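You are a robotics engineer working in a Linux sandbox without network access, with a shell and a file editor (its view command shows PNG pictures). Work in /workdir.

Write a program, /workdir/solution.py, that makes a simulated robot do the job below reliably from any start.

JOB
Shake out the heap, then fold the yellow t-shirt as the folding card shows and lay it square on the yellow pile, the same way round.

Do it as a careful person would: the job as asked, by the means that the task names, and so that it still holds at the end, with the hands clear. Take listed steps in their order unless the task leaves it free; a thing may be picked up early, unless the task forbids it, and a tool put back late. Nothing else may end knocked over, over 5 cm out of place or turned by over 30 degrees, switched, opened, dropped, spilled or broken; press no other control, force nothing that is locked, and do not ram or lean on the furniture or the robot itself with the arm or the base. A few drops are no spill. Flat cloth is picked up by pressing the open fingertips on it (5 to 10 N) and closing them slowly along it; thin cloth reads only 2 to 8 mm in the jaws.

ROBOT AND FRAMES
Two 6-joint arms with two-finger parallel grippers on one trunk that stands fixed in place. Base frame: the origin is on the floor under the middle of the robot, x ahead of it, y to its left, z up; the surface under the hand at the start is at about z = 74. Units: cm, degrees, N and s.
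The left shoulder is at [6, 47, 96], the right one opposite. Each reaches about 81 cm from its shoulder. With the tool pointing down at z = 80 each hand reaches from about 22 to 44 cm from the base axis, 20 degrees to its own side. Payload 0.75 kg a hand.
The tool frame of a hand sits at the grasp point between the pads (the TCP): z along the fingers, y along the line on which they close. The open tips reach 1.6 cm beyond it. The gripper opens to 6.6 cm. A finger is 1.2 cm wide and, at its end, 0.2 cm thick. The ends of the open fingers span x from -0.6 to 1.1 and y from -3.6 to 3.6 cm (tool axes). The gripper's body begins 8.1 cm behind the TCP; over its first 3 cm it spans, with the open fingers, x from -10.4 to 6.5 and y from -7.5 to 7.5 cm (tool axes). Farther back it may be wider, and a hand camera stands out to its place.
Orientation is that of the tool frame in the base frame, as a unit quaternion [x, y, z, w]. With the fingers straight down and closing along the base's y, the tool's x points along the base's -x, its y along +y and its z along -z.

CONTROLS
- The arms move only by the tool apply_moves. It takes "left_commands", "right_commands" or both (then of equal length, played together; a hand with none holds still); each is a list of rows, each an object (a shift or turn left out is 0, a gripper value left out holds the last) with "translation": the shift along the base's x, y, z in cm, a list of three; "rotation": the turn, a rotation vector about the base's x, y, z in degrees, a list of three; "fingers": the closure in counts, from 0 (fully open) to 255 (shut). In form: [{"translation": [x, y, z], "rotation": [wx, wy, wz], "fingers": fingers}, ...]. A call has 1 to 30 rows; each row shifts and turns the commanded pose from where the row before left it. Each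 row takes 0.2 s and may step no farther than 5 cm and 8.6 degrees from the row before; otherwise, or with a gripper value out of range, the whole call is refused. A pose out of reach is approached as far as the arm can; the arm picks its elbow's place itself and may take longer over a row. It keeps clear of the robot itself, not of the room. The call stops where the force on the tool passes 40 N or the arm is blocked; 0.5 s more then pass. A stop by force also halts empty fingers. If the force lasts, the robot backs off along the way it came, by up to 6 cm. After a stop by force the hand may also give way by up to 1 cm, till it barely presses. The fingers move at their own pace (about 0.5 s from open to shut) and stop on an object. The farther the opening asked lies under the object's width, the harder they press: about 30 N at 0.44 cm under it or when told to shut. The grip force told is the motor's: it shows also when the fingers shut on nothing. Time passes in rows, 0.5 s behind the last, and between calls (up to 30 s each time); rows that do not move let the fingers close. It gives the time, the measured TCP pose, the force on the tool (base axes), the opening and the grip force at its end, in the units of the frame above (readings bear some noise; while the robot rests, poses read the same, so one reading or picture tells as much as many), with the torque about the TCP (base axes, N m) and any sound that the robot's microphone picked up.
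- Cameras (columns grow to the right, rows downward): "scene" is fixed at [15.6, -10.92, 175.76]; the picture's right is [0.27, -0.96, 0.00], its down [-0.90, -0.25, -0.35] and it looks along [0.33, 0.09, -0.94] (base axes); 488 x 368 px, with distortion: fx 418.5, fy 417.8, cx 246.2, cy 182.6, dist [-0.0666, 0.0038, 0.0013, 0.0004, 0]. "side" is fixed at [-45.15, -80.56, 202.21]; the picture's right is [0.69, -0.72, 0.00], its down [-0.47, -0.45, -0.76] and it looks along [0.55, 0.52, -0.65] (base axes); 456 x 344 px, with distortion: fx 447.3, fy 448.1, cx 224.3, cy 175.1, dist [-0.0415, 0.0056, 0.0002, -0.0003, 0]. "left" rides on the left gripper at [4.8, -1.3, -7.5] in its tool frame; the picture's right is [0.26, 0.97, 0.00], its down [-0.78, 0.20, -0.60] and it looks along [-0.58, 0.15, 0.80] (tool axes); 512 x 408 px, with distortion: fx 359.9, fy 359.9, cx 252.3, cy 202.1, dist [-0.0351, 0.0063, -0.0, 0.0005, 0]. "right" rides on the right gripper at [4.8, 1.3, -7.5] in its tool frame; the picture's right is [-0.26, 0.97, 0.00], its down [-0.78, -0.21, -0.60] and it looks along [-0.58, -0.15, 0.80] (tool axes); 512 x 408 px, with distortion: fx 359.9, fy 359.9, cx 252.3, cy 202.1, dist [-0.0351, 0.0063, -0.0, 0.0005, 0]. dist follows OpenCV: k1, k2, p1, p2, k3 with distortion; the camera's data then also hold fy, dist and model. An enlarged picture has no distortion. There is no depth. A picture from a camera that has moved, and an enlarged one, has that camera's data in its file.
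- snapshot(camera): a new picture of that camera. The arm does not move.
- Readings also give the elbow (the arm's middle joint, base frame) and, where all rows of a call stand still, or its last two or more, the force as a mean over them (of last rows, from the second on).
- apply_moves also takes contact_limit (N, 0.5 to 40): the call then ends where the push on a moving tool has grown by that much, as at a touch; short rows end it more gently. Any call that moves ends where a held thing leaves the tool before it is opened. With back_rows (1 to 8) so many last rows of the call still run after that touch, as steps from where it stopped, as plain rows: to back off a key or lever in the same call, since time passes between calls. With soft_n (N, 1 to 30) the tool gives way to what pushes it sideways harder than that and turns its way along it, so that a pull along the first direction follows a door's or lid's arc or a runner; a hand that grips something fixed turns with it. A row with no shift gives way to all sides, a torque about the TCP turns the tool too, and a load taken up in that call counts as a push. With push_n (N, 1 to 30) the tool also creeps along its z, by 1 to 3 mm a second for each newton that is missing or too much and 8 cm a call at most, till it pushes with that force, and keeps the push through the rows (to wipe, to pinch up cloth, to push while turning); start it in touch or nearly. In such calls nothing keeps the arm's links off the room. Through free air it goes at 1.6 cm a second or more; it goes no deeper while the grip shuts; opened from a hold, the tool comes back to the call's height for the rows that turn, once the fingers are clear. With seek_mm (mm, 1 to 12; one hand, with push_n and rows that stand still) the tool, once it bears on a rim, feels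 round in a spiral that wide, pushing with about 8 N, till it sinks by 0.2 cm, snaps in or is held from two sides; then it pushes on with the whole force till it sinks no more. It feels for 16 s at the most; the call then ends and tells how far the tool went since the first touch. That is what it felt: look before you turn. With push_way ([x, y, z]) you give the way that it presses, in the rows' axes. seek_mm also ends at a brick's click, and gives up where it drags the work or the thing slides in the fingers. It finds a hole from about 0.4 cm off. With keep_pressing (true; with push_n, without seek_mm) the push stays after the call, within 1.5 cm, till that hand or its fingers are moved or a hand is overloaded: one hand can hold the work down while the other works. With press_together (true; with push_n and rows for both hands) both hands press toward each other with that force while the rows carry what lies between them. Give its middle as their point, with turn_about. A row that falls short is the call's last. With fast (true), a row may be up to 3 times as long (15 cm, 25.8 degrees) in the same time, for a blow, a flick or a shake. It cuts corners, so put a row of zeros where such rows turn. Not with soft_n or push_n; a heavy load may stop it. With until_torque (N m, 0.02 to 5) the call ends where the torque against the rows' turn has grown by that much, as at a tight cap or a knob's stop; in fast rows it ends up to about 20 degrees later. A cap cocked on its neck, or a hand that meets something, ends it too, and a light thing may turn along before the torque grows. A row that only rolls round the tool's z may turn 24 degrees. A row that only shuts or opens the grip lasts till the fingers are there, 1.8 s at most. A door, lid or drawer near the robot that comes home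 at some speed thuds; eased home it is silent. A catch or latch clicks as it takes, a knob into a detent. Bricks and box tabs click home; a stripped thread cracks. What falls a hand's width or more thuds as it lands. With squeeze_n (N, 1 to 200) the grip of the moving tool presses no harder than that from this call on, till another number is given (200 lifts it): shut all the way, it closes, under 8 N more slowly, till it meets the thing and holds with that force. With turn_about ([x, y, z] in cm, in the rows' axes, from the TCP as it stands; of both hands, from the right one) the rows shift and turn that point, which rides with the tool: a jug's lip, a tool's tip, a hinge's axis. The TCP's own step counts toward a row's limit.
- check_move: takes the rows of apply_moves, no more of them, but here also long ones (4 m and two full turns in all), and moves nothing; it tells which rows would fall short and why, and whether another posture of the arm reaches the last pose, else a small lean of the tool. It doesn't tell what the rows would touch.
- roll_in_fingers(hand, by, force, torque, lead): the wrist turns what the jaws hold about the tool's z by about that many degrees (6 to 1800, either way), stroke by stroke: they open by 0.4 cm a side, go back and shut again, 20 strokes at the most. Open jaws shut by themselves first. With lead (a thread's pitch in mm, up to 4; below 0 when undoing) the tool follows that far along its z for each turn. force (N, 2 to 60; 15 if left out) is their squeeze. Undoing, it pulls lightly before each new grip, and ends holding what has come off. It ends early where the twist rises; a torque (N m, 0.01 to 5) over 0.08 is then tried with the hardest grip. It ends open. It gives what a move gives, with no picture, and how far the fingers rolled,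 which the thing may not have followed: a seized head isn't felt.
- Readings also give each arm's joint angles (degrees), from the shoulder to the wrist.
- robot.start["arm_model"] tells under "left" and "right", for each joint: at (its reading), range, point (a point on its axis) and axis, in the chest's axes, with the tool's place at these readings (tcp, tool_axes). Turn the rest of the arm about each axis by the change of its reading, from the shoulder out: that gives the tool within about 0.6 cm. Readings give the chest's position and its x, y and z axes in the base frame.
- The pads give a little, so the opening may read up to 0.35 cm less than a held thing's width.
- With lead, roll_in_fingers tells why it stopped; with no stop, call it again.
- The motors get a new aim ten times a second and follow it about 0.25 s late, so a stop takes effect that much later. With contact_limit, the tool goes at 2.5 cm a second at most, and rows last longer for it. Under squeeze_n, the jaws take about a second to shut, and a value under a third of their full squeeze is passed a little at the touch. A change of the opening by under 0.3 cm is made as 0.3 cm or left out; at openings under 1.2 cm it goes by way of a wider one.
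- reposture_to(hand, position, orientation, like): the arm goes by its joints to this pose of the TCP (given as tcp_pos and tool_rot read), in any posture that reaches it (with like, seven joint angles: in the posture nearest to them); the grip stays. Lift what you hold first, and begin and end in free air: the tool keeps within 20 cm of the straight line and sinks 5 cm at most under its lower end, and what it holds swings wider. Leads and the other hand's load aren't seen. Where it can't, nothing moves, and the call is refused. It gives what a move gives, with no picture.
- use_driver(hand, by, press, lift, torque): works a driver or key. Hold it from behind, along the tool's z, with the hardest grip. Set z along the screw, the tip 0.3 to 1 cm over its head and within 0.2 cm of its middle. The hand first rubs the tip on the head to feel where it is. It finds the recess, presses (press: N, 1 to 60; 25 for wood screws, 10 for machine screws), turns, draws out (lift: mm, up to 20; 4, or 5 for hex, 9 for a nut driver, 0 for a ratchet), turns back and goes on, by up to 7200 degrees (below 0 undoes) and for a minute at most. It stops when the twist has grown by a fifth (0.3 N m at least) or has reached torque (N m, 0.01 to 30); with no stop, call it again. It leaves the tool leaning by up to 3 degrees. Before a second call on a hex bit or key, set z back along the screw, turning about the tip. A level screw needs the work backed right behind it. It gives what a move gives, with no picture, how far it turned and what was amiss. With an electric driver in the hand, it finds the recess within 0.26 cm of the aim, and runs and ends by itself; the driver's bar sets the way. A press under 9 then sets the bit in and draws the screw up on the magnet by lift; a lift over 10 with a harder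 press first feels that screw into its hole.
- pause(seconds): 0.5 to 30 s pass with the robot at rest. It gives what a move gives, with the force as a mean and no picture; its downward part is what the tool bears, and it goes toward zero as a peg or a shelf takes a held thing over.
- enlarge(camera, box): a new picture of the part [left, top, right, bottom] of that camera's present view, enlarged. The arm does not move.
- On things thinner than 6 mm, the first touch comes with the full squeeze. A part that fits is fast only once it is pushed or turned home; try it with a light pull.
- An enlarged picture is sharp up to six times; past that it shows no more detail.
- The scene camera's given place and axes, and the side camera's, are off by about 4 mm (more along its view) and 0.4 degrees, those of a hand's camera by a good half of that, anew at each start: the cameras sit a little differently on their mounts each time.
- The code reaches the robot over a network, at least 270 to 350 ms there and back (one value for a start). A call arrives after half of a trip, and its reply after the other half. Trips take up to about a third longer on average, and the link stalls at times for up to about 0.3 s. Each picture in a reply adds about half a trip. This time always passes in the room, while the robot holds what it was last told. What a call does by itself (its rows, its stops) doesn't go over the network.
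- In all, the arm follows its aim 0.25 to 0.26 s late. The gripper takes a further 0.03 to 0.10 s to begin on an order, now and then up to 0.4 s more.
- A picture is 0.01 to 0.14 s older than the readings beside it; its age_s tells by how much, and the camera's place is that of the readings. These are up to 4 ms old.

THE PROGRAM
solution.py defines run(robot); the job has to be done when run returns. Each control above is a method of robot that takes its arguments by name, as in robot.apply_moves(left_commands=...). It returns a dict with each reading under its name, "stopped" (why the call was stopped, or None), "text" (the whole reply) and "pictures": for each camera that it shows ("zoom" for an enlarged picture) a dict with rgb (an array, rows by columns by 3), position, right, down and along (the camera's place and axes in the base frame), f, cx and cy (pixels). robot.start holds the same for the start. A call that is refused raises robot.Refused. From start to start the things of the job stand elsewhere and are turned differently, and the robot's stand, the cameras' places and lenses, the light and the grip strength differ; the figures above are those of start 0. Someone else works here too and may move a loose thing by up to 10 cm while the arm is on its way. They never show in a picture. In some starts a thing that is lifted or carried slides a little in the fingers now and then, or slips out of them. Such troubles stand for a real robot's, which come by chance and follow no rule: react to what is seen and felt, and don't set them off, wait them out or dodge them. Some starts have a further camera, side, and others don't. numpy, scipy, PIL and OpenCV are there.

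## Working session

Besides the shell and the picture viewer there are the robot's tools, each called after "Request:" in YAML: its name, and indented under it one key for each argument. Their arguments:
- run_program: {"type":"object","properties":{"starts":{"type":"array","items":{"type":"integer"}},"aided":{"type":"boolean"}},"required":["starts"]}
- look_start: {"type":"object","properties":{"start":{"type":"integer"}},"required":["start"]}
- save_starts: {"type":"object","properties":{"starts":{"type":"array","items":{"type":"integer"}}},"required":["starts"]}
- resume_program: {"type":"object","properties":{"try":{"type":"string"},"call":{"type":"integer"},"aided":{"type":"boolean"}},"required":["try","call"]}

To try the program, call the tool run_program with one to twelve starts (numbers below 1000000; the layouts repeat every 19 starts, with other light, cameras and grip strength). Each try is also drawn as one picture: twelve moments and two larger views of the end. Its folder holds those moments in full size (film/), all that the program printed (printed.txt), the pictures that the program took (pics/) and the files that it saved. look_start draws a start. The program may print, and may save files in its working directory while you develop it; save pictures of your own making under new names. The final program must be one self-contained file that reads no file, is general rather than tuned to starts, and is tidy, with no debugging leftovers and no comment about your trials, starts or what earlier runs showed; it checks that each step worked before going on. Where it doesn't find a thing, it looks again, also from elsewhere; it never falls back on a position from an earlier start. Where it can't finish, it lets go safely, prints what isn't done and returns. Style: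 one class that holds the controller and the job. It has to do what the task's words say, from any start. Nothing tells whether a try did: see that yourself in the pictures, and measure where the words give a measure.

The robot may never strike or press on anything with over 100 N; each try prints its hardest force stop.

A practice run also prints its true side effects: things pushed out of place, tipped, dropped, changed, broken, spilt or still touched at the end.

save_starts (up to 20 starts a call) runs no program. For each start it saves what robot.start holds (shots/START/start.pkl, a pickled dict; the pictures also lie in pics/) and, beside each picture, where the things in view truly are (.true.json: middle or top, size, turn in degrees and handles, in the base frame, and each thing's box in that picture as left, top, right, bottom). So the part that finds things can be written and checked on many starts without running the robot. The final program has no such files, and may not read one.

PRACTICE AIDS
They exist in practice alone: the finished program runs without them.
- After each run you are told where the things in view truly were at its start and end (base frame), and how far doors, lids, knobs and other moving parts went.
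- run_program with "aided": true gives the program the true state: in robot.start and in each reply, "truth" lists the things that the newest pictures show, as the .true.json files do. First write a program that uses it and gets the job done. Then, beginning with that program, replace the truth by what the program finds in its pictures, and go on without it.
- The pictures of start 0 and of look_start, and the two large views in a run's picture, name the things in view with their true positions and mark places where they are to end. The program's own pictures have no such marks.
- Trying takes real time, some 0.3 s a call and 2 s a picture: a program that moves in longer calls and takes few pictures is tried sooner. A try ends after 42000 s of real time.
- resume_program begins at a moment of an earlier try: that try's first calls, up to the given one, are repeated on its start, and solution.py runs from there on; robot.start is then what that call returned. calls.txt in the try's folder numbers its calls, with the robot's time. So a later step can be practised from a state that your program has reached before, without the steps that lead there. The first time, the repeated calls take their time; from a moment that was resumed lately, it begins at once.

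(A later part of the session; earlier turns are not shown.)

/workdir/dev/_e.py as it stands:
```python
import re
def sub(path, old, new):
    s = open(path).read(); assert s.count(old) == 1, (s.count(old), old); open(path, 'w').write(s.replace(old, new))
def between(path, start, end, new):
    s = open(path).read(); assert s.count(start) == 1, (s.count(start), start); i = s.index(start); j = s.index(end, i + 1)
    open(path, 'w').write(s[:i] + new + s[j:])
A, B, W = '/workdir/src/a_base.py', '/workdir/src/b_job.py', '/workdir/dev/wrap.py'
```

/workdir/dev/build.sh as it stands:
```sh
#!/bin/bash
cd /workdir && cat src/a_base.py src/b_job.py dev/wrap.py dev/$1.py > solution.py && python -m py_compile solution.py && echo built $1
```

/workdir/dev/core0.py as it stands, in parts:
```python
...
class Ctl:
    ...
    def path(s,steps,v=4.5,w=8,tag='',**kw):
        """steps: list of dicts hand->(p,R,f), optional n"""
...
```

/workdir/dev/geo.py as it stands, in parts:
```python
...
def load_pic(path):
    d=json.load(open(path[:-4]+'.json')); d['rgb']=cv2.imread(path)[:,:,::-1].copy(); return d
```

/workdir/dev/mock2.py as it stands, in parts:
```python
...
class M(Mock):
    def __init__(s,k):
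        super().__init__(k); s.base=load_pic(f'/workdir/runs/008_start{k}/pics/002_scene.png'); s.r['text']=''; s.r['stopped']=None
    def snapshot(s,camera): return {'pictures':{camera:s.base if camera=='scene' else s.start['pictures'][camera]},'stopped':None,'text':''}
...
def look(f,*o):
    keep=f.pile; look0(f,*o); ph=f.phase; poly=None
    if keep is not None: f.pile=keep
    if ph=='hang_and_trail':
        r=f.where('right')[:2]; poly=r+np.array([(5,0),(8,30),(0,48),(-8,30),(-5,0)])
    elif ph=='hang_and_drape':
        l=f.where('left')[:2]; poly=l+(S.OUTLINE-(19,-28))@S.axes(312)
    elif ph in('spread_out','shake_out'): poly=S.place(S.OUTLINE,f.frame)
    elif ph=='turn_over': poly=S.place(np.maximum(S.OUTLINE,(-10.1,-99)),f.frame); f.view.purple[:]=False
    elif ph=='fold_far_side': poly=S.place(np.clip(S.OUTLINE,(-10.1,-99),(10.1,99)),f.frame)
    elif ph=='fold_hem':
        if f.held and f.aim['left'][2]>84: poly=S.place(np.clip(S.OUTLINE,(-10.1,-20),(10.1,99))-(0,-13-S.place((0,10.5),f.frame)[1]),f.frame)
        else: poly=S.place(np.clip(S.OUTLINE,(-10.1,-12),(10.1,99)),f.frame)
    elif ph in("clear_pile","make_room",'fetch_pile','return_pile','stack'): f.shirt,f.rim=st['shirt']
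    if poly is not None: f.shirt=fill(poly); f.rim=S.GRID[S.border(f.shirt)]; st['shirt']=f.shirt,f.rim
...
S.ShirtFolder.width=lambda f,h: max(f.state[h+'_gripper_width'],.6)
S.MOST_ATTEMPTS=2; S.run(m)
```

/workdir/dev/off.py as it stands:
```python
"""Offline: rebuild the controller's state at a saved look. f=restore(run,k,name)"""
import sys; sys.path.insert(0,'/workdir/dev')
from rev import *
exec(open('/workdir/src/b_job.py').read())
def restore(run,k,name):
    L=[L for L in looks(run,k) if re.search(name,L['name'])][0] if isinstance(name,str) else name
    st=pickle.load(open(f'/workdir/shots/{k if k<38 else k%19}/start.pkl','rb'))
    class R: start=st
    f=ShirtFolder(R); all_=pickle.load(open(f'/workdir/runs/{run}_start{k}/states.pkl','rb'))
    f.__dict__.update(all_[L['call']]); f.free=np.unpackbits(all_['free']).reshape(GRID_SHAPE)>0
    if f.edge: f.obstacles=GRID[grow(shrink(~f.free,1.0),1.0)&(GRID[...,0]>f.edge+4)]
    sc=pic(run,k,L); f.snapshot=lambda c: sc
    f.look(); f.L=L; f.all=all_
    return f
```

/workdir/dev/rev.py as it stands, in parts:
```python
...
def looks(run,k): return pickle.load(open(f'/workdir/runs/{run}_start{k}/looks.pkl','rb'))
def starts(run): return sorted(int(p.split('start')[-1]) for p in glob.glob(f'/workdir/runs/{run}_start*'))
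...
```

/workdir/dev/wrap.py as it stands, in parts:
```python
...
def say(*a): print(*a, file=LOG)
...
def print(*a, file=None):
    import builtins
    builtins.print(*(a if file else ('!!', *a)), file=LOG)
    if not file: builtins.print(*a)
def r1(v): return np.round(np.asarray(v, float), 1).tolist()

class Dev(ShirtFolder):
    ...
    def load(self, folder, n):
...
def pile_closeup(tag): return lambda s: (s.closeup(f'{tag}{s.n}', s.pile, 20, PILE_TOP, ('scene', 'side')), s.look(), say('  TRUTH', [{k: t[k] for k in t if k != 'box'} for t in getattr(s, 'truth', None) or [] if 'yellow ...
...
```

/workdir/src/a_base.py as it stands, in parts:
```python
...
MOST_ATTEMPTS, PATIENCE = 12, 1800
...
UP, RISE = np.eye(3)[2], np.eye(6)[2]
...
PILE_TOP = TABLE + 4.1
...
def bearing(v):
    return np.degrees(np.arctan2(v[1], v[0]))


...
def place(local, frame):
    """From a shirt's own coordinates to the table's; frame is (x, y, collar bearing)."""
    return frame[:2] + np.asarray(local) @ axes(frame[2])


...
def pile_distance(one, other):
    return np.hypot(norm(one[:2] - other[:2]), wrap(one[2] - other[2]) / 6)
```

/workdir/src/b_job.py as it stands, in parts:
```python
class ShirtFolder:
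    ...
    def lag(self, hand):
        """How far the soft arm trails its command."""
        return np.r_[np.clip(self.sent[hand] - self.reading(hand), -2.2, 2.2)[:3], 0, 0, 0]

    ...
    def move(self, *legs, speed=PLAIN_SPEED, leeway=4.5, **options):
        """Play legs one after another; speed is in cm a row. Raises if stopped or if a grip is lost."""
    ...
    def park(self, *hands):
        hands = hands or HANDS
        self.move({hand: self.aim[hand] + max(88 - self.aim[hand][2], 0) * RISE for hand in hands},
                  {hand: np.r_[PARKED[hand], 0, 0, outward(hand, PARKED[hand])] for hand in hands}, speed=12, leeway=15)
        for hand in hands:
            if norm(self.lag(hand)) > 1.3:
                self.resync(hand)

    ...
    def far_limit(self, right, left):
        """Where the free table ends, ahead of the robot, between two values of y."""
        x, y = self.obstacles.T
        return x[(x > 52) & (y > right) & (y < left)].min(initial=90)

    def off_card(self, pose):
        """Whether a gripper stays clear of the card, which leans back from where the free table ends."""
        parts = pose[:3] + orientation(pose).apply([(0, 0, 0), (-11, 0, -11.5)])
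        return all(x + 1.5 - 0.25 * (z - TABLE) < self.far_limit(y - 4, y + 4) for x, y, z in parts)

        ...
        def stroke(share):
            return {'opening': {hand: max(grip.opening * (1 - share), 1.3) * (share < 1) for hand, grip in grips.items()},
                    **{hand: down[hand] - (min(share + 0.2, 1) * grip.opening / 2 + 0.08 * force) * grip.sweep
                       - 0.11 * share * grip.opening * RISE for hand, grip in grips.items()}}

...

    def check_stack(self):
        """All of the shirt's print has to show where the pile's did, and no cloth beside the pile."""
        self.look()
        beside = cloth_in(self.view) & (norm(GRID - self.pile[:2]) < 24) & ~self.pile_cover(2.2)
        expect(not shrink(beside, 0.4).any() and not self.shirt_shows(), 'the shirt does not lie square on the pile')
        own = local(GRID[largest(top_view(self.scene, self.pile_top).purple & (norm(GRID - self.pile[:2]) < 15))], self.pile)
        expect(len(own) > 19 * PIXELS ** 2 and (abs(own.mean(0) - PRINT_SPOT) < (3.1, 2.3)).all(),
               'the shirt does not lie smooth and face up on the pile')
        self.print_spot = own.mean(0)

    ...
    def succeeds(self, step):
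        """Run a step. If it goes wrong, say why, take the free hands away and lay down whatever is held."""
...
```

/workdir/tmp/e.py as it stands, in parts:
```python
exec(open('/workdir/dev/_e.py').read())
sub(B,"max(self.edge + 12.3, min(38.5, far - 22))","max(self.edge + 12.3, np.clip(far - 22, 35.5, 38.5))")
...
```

View /workdir/tmp/a.png

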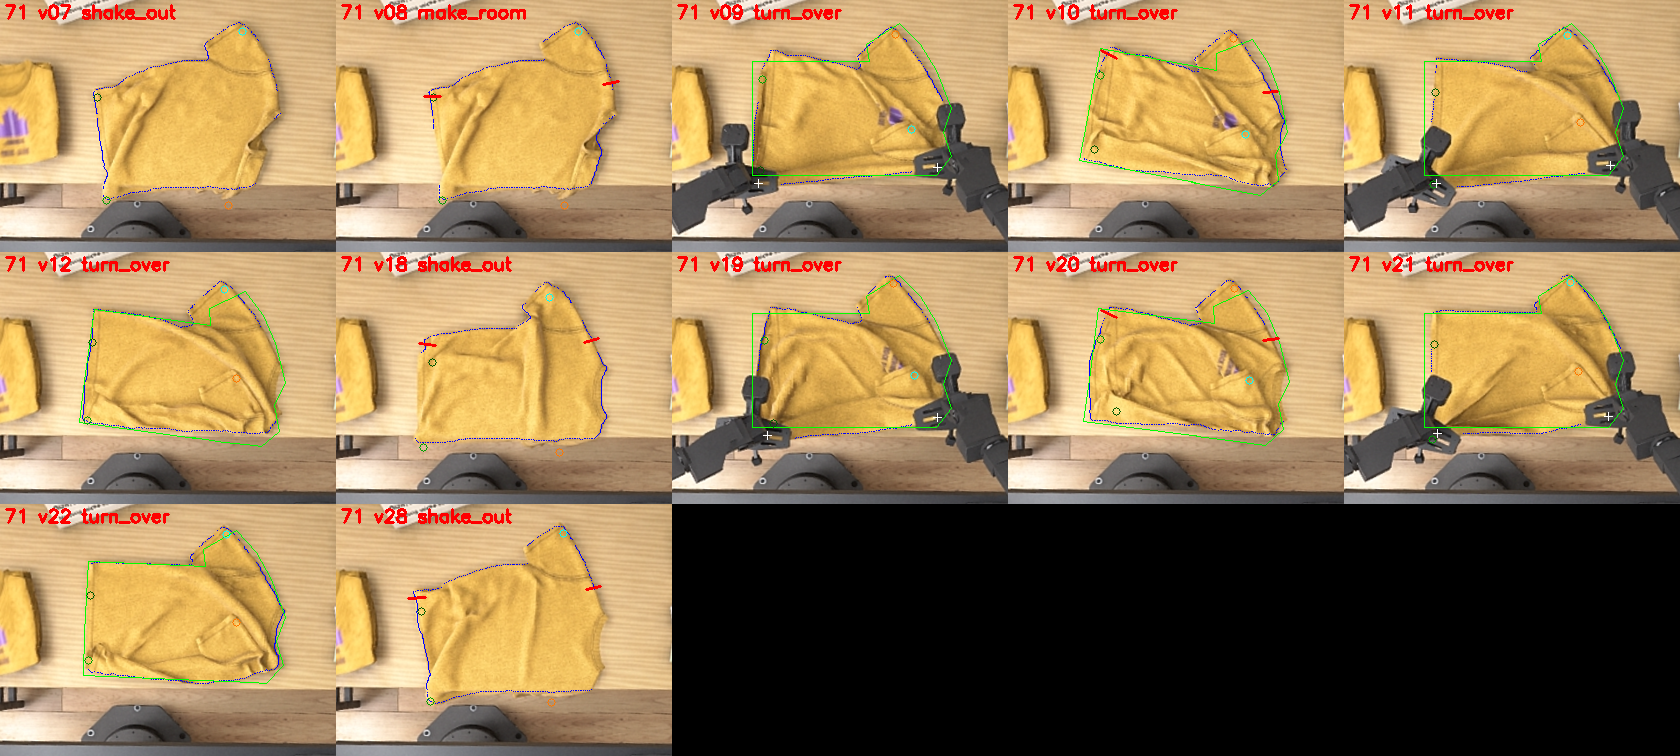

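```bash
cd /workdir && cat > tmp/tw2.py <<'E'
import sys,re,glob,ast,numpy as np
rows=[]
for run in('040','041','042','043'):
  for p in sorted(glob.glob(f'/workdir/runs/{run}_start*')):
    w=None; prev=None
    for l in open(p+'/log.txt'):
        if l.startswith('== spread'): prev=None
        if l.startswith('  widths'):
            v=ast.literal_eval(re.search(r'\[.*?\]',l).group(0))
            if len(v)==2: w=v
            elif w: w[0 if 'left' in l else 1]=v[0]
            gap=float(l.split()[-1])
        if l.startswith('  ready') and 'truth' in l:
            T=np.array(ast.literal_eval(l.split('truth')[1].strip())); far=T[:2,0].max(); n=int(l.split()[3])
            rows.append((w[0],w[1],gap,n,prev,far,l.split()[1],p[-11:])); prev=far
for r in sorted(rows,key=lambda r:r[0]):
    if r[4] is None or r[4]>13: print(*r)
E
python tmp/tw2.py
```

```text
0.16 0.24 41.1 2 16.0 12.9 False 040_start35
0.16 0.27 40.8 2 16.3 15.9 True 041_start23
0.17 0.41 36.8 1 None 16.8 False 041_start25
0.17 0.24 39.1 1 None 10.7 False 043_start71
0.18 0.24 40.1 1 None 14.9 True 041_start30
0.18 0.37 40.8 2 16.7 15.6 True 043_start58
0.2 0.23 41.5 2 15.5 14.2 True 041_start21
0.2 0.26 37.4 2 13.5 13.6 True 042_start42
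0.2 0.53 37.5 1 None 10.2 False 043_start67
0.2 0.27 36.4 2 17.1 15.7 False 043_start68
0.22 0.4 35.3 1 None 12.8 True 040_start22
0.22 0.34 41.1 4 15.6 16.0 True 040_start22
0.22 0.2 38.5 2 16.6 15.3 True 040_start27
0.22 0.32 40.4 4 16.3 15.5 True 040_start28
0.22 0.25 39.8 1 None 15.4 True 041_start33
0.22 0.25 36.2 1 None 15.0 True 042_start41
0.22 0.43 39.6 2 15.0 14.0 True 042_start41
0.22 0.2 38.6 1 None 16.2 True 042_start43
0.22 0.22 38.9 1 None 15.3 True 042_start46
0.22 0.22 40.4 4 15.4 15.5 True 042_start55
0.23 0.21 41.1 1 None 16.5 False 040_start26
0.23 0.21 40.2 1 None 16.0 True 041_start34
0.23 0.3 39.4 3 14.4 14.8 True 042_start47
0.23 0.26 40.3 2 15.7 14.4 True 042_start56
0.24 0.2 40.1 2 17.0 15.4 True 040_start24
0.24 0.24 38.7 4 13.4 12.6 False 040_start35
0.24 0.27 37.0 2 13.9 11.3 False 041_start19
0.24 0.24 39.2 1 None 15.5 True 041_start37
0.24 0.38 41.2 2 15.5 14.6 False 041_start37
0.24 0.28 40.4 4 14.9 14.9 True 041_start37
0.24 0.48 39.0 2 16.0 15.3 True 042_start49
0.24 0.29 40.1 2 15.8 14.8 True 042_start50
0.24 0.24 37.9 1 None 15.5 True 043_start63
0.24 0.26 40.8 2 15.5 14.2 True 043_start63
0.24 0.4 39.2 2 15.1 14.4 True 043_start64
0.25 0.43 40.2 3 14.4 15.6 False 040_start22
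0.25 0.18 38.7 1 None 16.0 True 041_start29
0.25 0.31 40.5 2 15.4 15.1 True 041_start33
0.26 0.18 40.2 3 14.2 15.4 True 042_start55
0.27 0.27 39.9 2 17.2 15.6 True 043_start57
0.28 0.21 39.9 1 None 17.2 True 043_start57
0.29 0.2 35.2 1 None 12.3 False 041_start31
0.3 0.39 39.5 1 None 16.7 False 041_start26
0.3 0.27 39.2 2 15.5 14.4 True 042_start47
0.31 0.34 34.9 1 None 13.9 False 041_start19
0.31 0.25 40.5 2 15.3 14.2 True 042_start46
0.32 0.23 41.8 3 15.6 14.9 False 040_start26
0.32 0.23 41.5 4 14.9 14.7 False 040_start26
0.32 0.25 40.3 6 14.4 13.1 False 040_start26
0.32 0.24 40.4 1 None 16.0 True 040_start35
0.32 0.25 40.9 2 16.0 15.4 True 041_start34
0.32 0.24 38.9 1 None 13.5 False 042_start42
0.33 0.41 39.3 1 None 16.7 True 043_start58
0.34 0.48 39.9 1 None 17.0 False 040_start24
0.34 0.24 38.3 2 13.1 13.1 False 041_start24
0.34 0.27 36.8 3 13.1 12.3 False 041_start24
0.34 0.25 40.8 2 16.5 15.0 True 043_start62
0.34 0.24 38.0 1 None 15.1 True 043_start64
0.35 0.23 42.0 2 16.5 15.6 False 040_start26
0.35 0.23 42.1 5 14.7 14.4 False 040_start26
0.35 0.28 38.6 1 None 16.6 False 040_start27
0.35 0.51 39.3 1 None 16.3 True 041_start23
0.35 0.24 40.7 3 14.6 14.9 True 041_start37
0.35 0.29 40.4 2 16.2 15.7 True 042_start43
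0.35 0.27 38.3 2 13.9 12.1 False 042_start54
0.35 0.43 35.8 1 None 17.1 False 043_start68
0.36 0.34 40.1 2 16.3 14.6 True 043_start72
0.37 0.27 43.9 1 None 15.6 False 041_start24
0.37 0.37 42.9 1 None 13.1 False 041_start24
0.37 0.18 36.4 1 None 16.9 True 042_start55
0.37 0.24 35.4 1 None 9.9 False 043_start71
0.38 0.24 41.2 1 None 16.0 True 042_start49
0.38 0.27 39.3 1 None 13.9 False 042_start54
0.39 0.25 36.6 1 None 11.6 False 040_start31
0.4 0.2 38.8 1 None 15.5 True 041_start21
0.4 0.25 38.3 1 None 16.5 True 043_start62
0.41 0.33 41.0 2 16.9 14.2 False 042_start55
0.42 0.27 39.3 4 14.8 13.7 True 042_start47
0.44 0.24 39.6 3 15.4 15.6 True 040_start24
0.45 0.25 40.5 2 16.0 14.5 True 041_start29
0.46 0.3 40.5 3 15.6 16.3 True 040_start28
0.46 0.28 41.4 2 16.7 16.4 True 041_start26
0.46 0.27 35.9 1 None 15.5 False 042_start47
0.46 0.42 35.4 2 15.0 14.3 False 043_start67
0.49 0.24 40.5 2 17.4 15.6 False 040_start28
0.5 0.62 35.7 1 None 15.9 False 040_start31
0.53 0.22 40.0 1 None 15.8 True 042_start50
0.53 0.26 39.1 1 None 15.7 True 042_start56
0.53 0.27 33.1 1 None 16.3 True 043_start72
0.54 0.37 38.0 1 None 15.0 False 043_start67
0.57 0.24 39.3 1 None 17.4 True 040_start28
```

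```bash
cd /workdir && python - <<'E'
exec(open('/workdir/dev/_e.py').read())
sub(B,'''    def check_stack(self):''','''    def stroke(self, start, end, height):
        """Brush the shirt on the pile with the spread fingers of the left hand."""
        start, end = place([start, end], self.pile)
        first, last = (np.r_[point, PILE_TOP + height, 0, 0, bearing(end - start)] for point in (start, end))
        self.move({'left': first + 12 * RISE, 'opening': 4, 'speed': 10}, {}, {'left': first + 3 * RISE})
        sag = self.lag('left') * RISE
        self.move({'left': [first + sag, last + sag]}, {'left': last + 8 * RISE}, speed=2.5)

    def check_stack(self):''')
E
cat > dev/v4.py <<'E'

WALL = 7200
SOFT = ()
def variant(start): return {}
def main(d):
    if not d.succeeds(d.survey): return
    for attempt in range(MOST_ATTEMPTS):
        say('## attempt', attempt)
        if d.succeeds(d.attempt):
            d.phase = 'smooth'
            def brush(*some):
                for s in some: d.succeeds(partial(d.stroke, *s))
                d.park('left'); pile_closeup('brush')(d)
            brush(((0, -1), (0, 14), 3.3))
            brush(((2, -1), (10, 13), 3.2), ((-2, -1), (-10, 13), 3.2))
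            d.succeeds(d.check_stack)
            d.succeeds(d.return_pile); say('## DONE', 'wall', round(time.time() - d.t0), 'pile off', r1(pile_distance(d.pile_was[0], d.pile)) if d.pile_was else 0)
            pile_closeup('end')(d); d.print_spot = None
            if d.off_card(np.r_[place((0, 19), d.pile), 80, 0, 0, 0]) and d.off_card(np.r_[place((-12, 17), d.pile), 80, 0, 0, -20]):
                for z in (2.4, 1.7): brush(((2, -1), (10, 13), z), ((-2, -1), (-10, 13), z), ((0, -1), (0, 14), z))
            return
E
python - <<'E'
import sys; sys.path.insert(0,'/workdir/dev')
from off import *
by={}
for run in('040','041','042','043'):
    for k in starts(run):
        if os.path.exists(f'runs/{run}_start{k}/looks.pkl') and looks(run,k) and looks(run,k)[0]['name'].endswith('survey'): by[k%19]=(run,k)
for lay in sorted(by):
    run,k=by[lay]; LL=looks(run,k); f=restore(run,k,[L for L in LL if 'loose' in L['name']][0]); print(lay,[int(f.far_limit(y-4,y+4)) for y in range(0,44,4)])
E
```

```text
0 [64, 64, 64, 65, 65, 65, 66, 66, 66, 67, 68]
1 [70, 64, 64, 65, 65, 66, 67, 68, 69, 70, 71]
2 [71, 72, 73, 74, 75, 76, 77, 78, 86, 90, 90]
3 [68, 68, 68, 68, 69, 70, 71, 71, 72, 73, 74]
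4 [61, 59, 58, 57, 56, 56, 56, 64, 77, 90, 90]
5 [90, 90, 69, 69, 70, 70, 71, 71, 72, 72, 73]
6 [70, 71, 72, 73, 74, 75, 76, 77, 90, 90, 90]
7 [90, 90, 88, 81, 81, 81, 80, 80, 79, 79, 79]
8 [69, 69, 69, 68, 68, 68, 68, 67, 67, 67, 67]
9 [77, 77, 76, 76, 75, 75, 75, 83, 90, 90, 80]
10 [72, 72, 71, 71, 70, 70, 69, 69, 69, 69, 71]
11 [70, 68, 67, 65, 64, 62, 62, 62, 67, 52, 52]
12 [75, 61, 60, 60, 61, 61, 62, 62, 63, 64, 64]
14 [71, 70, 69, 69, 71, 78, 84, 90, 90, 90, 77]
15 [65, 65, 65, 66, 66, 66, 67, 67, 67, 67, 68]
16 [63, 63, 63, 64, 65, 66, 66, 67, 68, 69, 70]
17 [66, 65, 64, 63, 62, 61, 60, 59, 58, 58, 58]
18 [69, 69, 69, 69, 69, 69, 70, 70, 70, 70, 70]
```

```bash
cd /workdir && python - <<'E'
exec(open('/workdir/dev/_e.py').read())
sub(B,'''        start, end = place([start, end], self.pile)
        first, last = (np.r_[point, PILE_TOP + height, 0, 0, bearing(end - start)] for point in (start, end))
''','''        first, last = (np.r_[point, PILE_TOP + height, 0, 0, self.pile[2] - 180] for point in place([start, end], self.pile))
''')
s=open('dev/v4.py').read()
s=s.replace("if d.off_card(np.r_[place((0, 19), d.pile), 80, 0, 0, 0]) and d.off_card(np.r_[place((-12, 17), d.pile), 80, 0, 0, -20]):","if d.pile[0] + 19 < d.far_limit(d.pile[1] - 14, d.pile[1] + 14):").replace("(0, 14)","(0, 13.5)").replace("10, 13)","9.5, 12.5)")
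open('dev/v4.py','w').write(s)
s=open('dev/mock2.py').read()
s=s.replace("s.base=load_pic(f'/workdir/runs/008_start{k}/pics/002_scene.png')","import glob; p=[p for p in sorted(glob.glob('/workdir/runs/04[123]_start*')) if int(p.split('start')[-1])%19==k%19][-1]; s.base=dict(pickle.load(open(p+'/looks.pkl','rb'))[0]['pic'],rgb=cv2.imread(p+'/v01_survey.png')[:,:,::-1].copy())")
s=s.replace("'stack'):","'stack','smooth'):").replace("S.MOST_ATTEMPTS=2;","S.SOFT=('does not lie square','smooth and face'); S.MOST_ATTEMPTS=2;")
open('dev/mock2.py','w').write(s)
E
dev/build.sh v4 && for k in 2 11; do timeout 250 python dev/mock2.py $k; grep "^==\|!!\|##" tmp/mock/start$k/log.txt | cut -c1-110 | tr '\n' ';' | sed 's/ call [0-9]* wall [0-9]* t [0-9.]*//g'; echo; done; grep -A1 "smooth" tmp/mock/start11/log.txt | grep "^  *l" | cut -c1-80 | head -12
```

```text
built v4
== survey;== calibrate;## attempt 0;== shake_out;== take_loose_corner;== take_side;== hang_and_trail;== hang_and_drape;== spread_out;== make_room;== lay_face_down;== turn_over;== turn_over;== fold_far_side;== fold_hem;== fetch_pile;== stack;!! EXPECT the shirt does not lie square on the pile;!! EXPECT the shirt does not lie smooth and face up on the pile;!! EXPECT the shirt does not lie square on the pile;!! EXPECT the shirt does not lie smooth and face up on the pile;== return_pile;## DONE wall 15 pile off 1.7;== end;
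== survey;== calibrate;## attempt 0;== shake_out;== take_loose_corner;== take_side;== hang_and_trail;== hang_and_drape;== spread_out;== make_room;== lay_face_down;== turn_over;== turn_over;== fold_far_side;== fold_hem;== fetch_pile;== stack;!! EXPECT the shirt does not lie square on the pile;!! EXPECT the shirt does not lie smooth and face up on the pile;!! EXPECT the shirt does not lie square on the pile;!! EXPECT the shirt does not lie smooth and face up on the pile;== return_pile;## DONE wall 15 pile off 2.1;== end;
     l [39.8, 21.6, 85.0, 0.0, 0.0, -183.5] err [-0.0, -0.0, 0.6] F [-1.0, 0.2, 
     l [54.3, 20.7, 90.0, 0.0, 0.0, -183.5] err [-0.0, -0.0, 0.6] F [-1.0, 0.2, 
     l [20.0, 62.0, 104.6, 0.0, -0.0, 47.0] err [-0.0, -0.0, 0.6] F [-1.0, 0.2, 
  look v21_smooth 212 T [[48.3, -16.5, 74.1], [44.0, -11.0, 74.1], [48.2, 0.2, 7
     l [40.0, 23.6, 84.9, 0.0, 0.0, -183.5] err [-0.0, -0.0, 0.6] F [-1.0, 0.2, 
     l [53.9, 30.2, 89.9, 0.0, 0.0, -183.5] err [-0.0, -0.0, 0.6] F [-1.0, 0.2, 
     l [39.7, 19.6, 84.9, 0.0, 0.0, -183.5] err [-0.0, -0.0, 0.6] F [-1.0, 0.2, 
     l [52.7, 11.3, 89.9, 7.2, -5.5, -183.5] err [-0.0, -0.0, 0.6] F [-1.0, 0.2,
     l [20.0, 62.0, 104.6, 0.0, -0.0, 47.0] err [-0.0, -0.0, 0.6] F [-1.0, 0.2, 
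  look v22_smooth 220 T [[48.3, -16.5, 74.1], [44.0, -11.0, 74.1], [48.2, 0.2, 7
  look v23_smooth 223 T [[48.3, -16.5, 74.1], [44.0, -11.0, 74.1], [48.2, 0.2, 7
  look v24_smooth 224 T [[48.3, -16.5, 74.1], [44.0, -11.0, 74.1], [48.2, 0.2, 7
```

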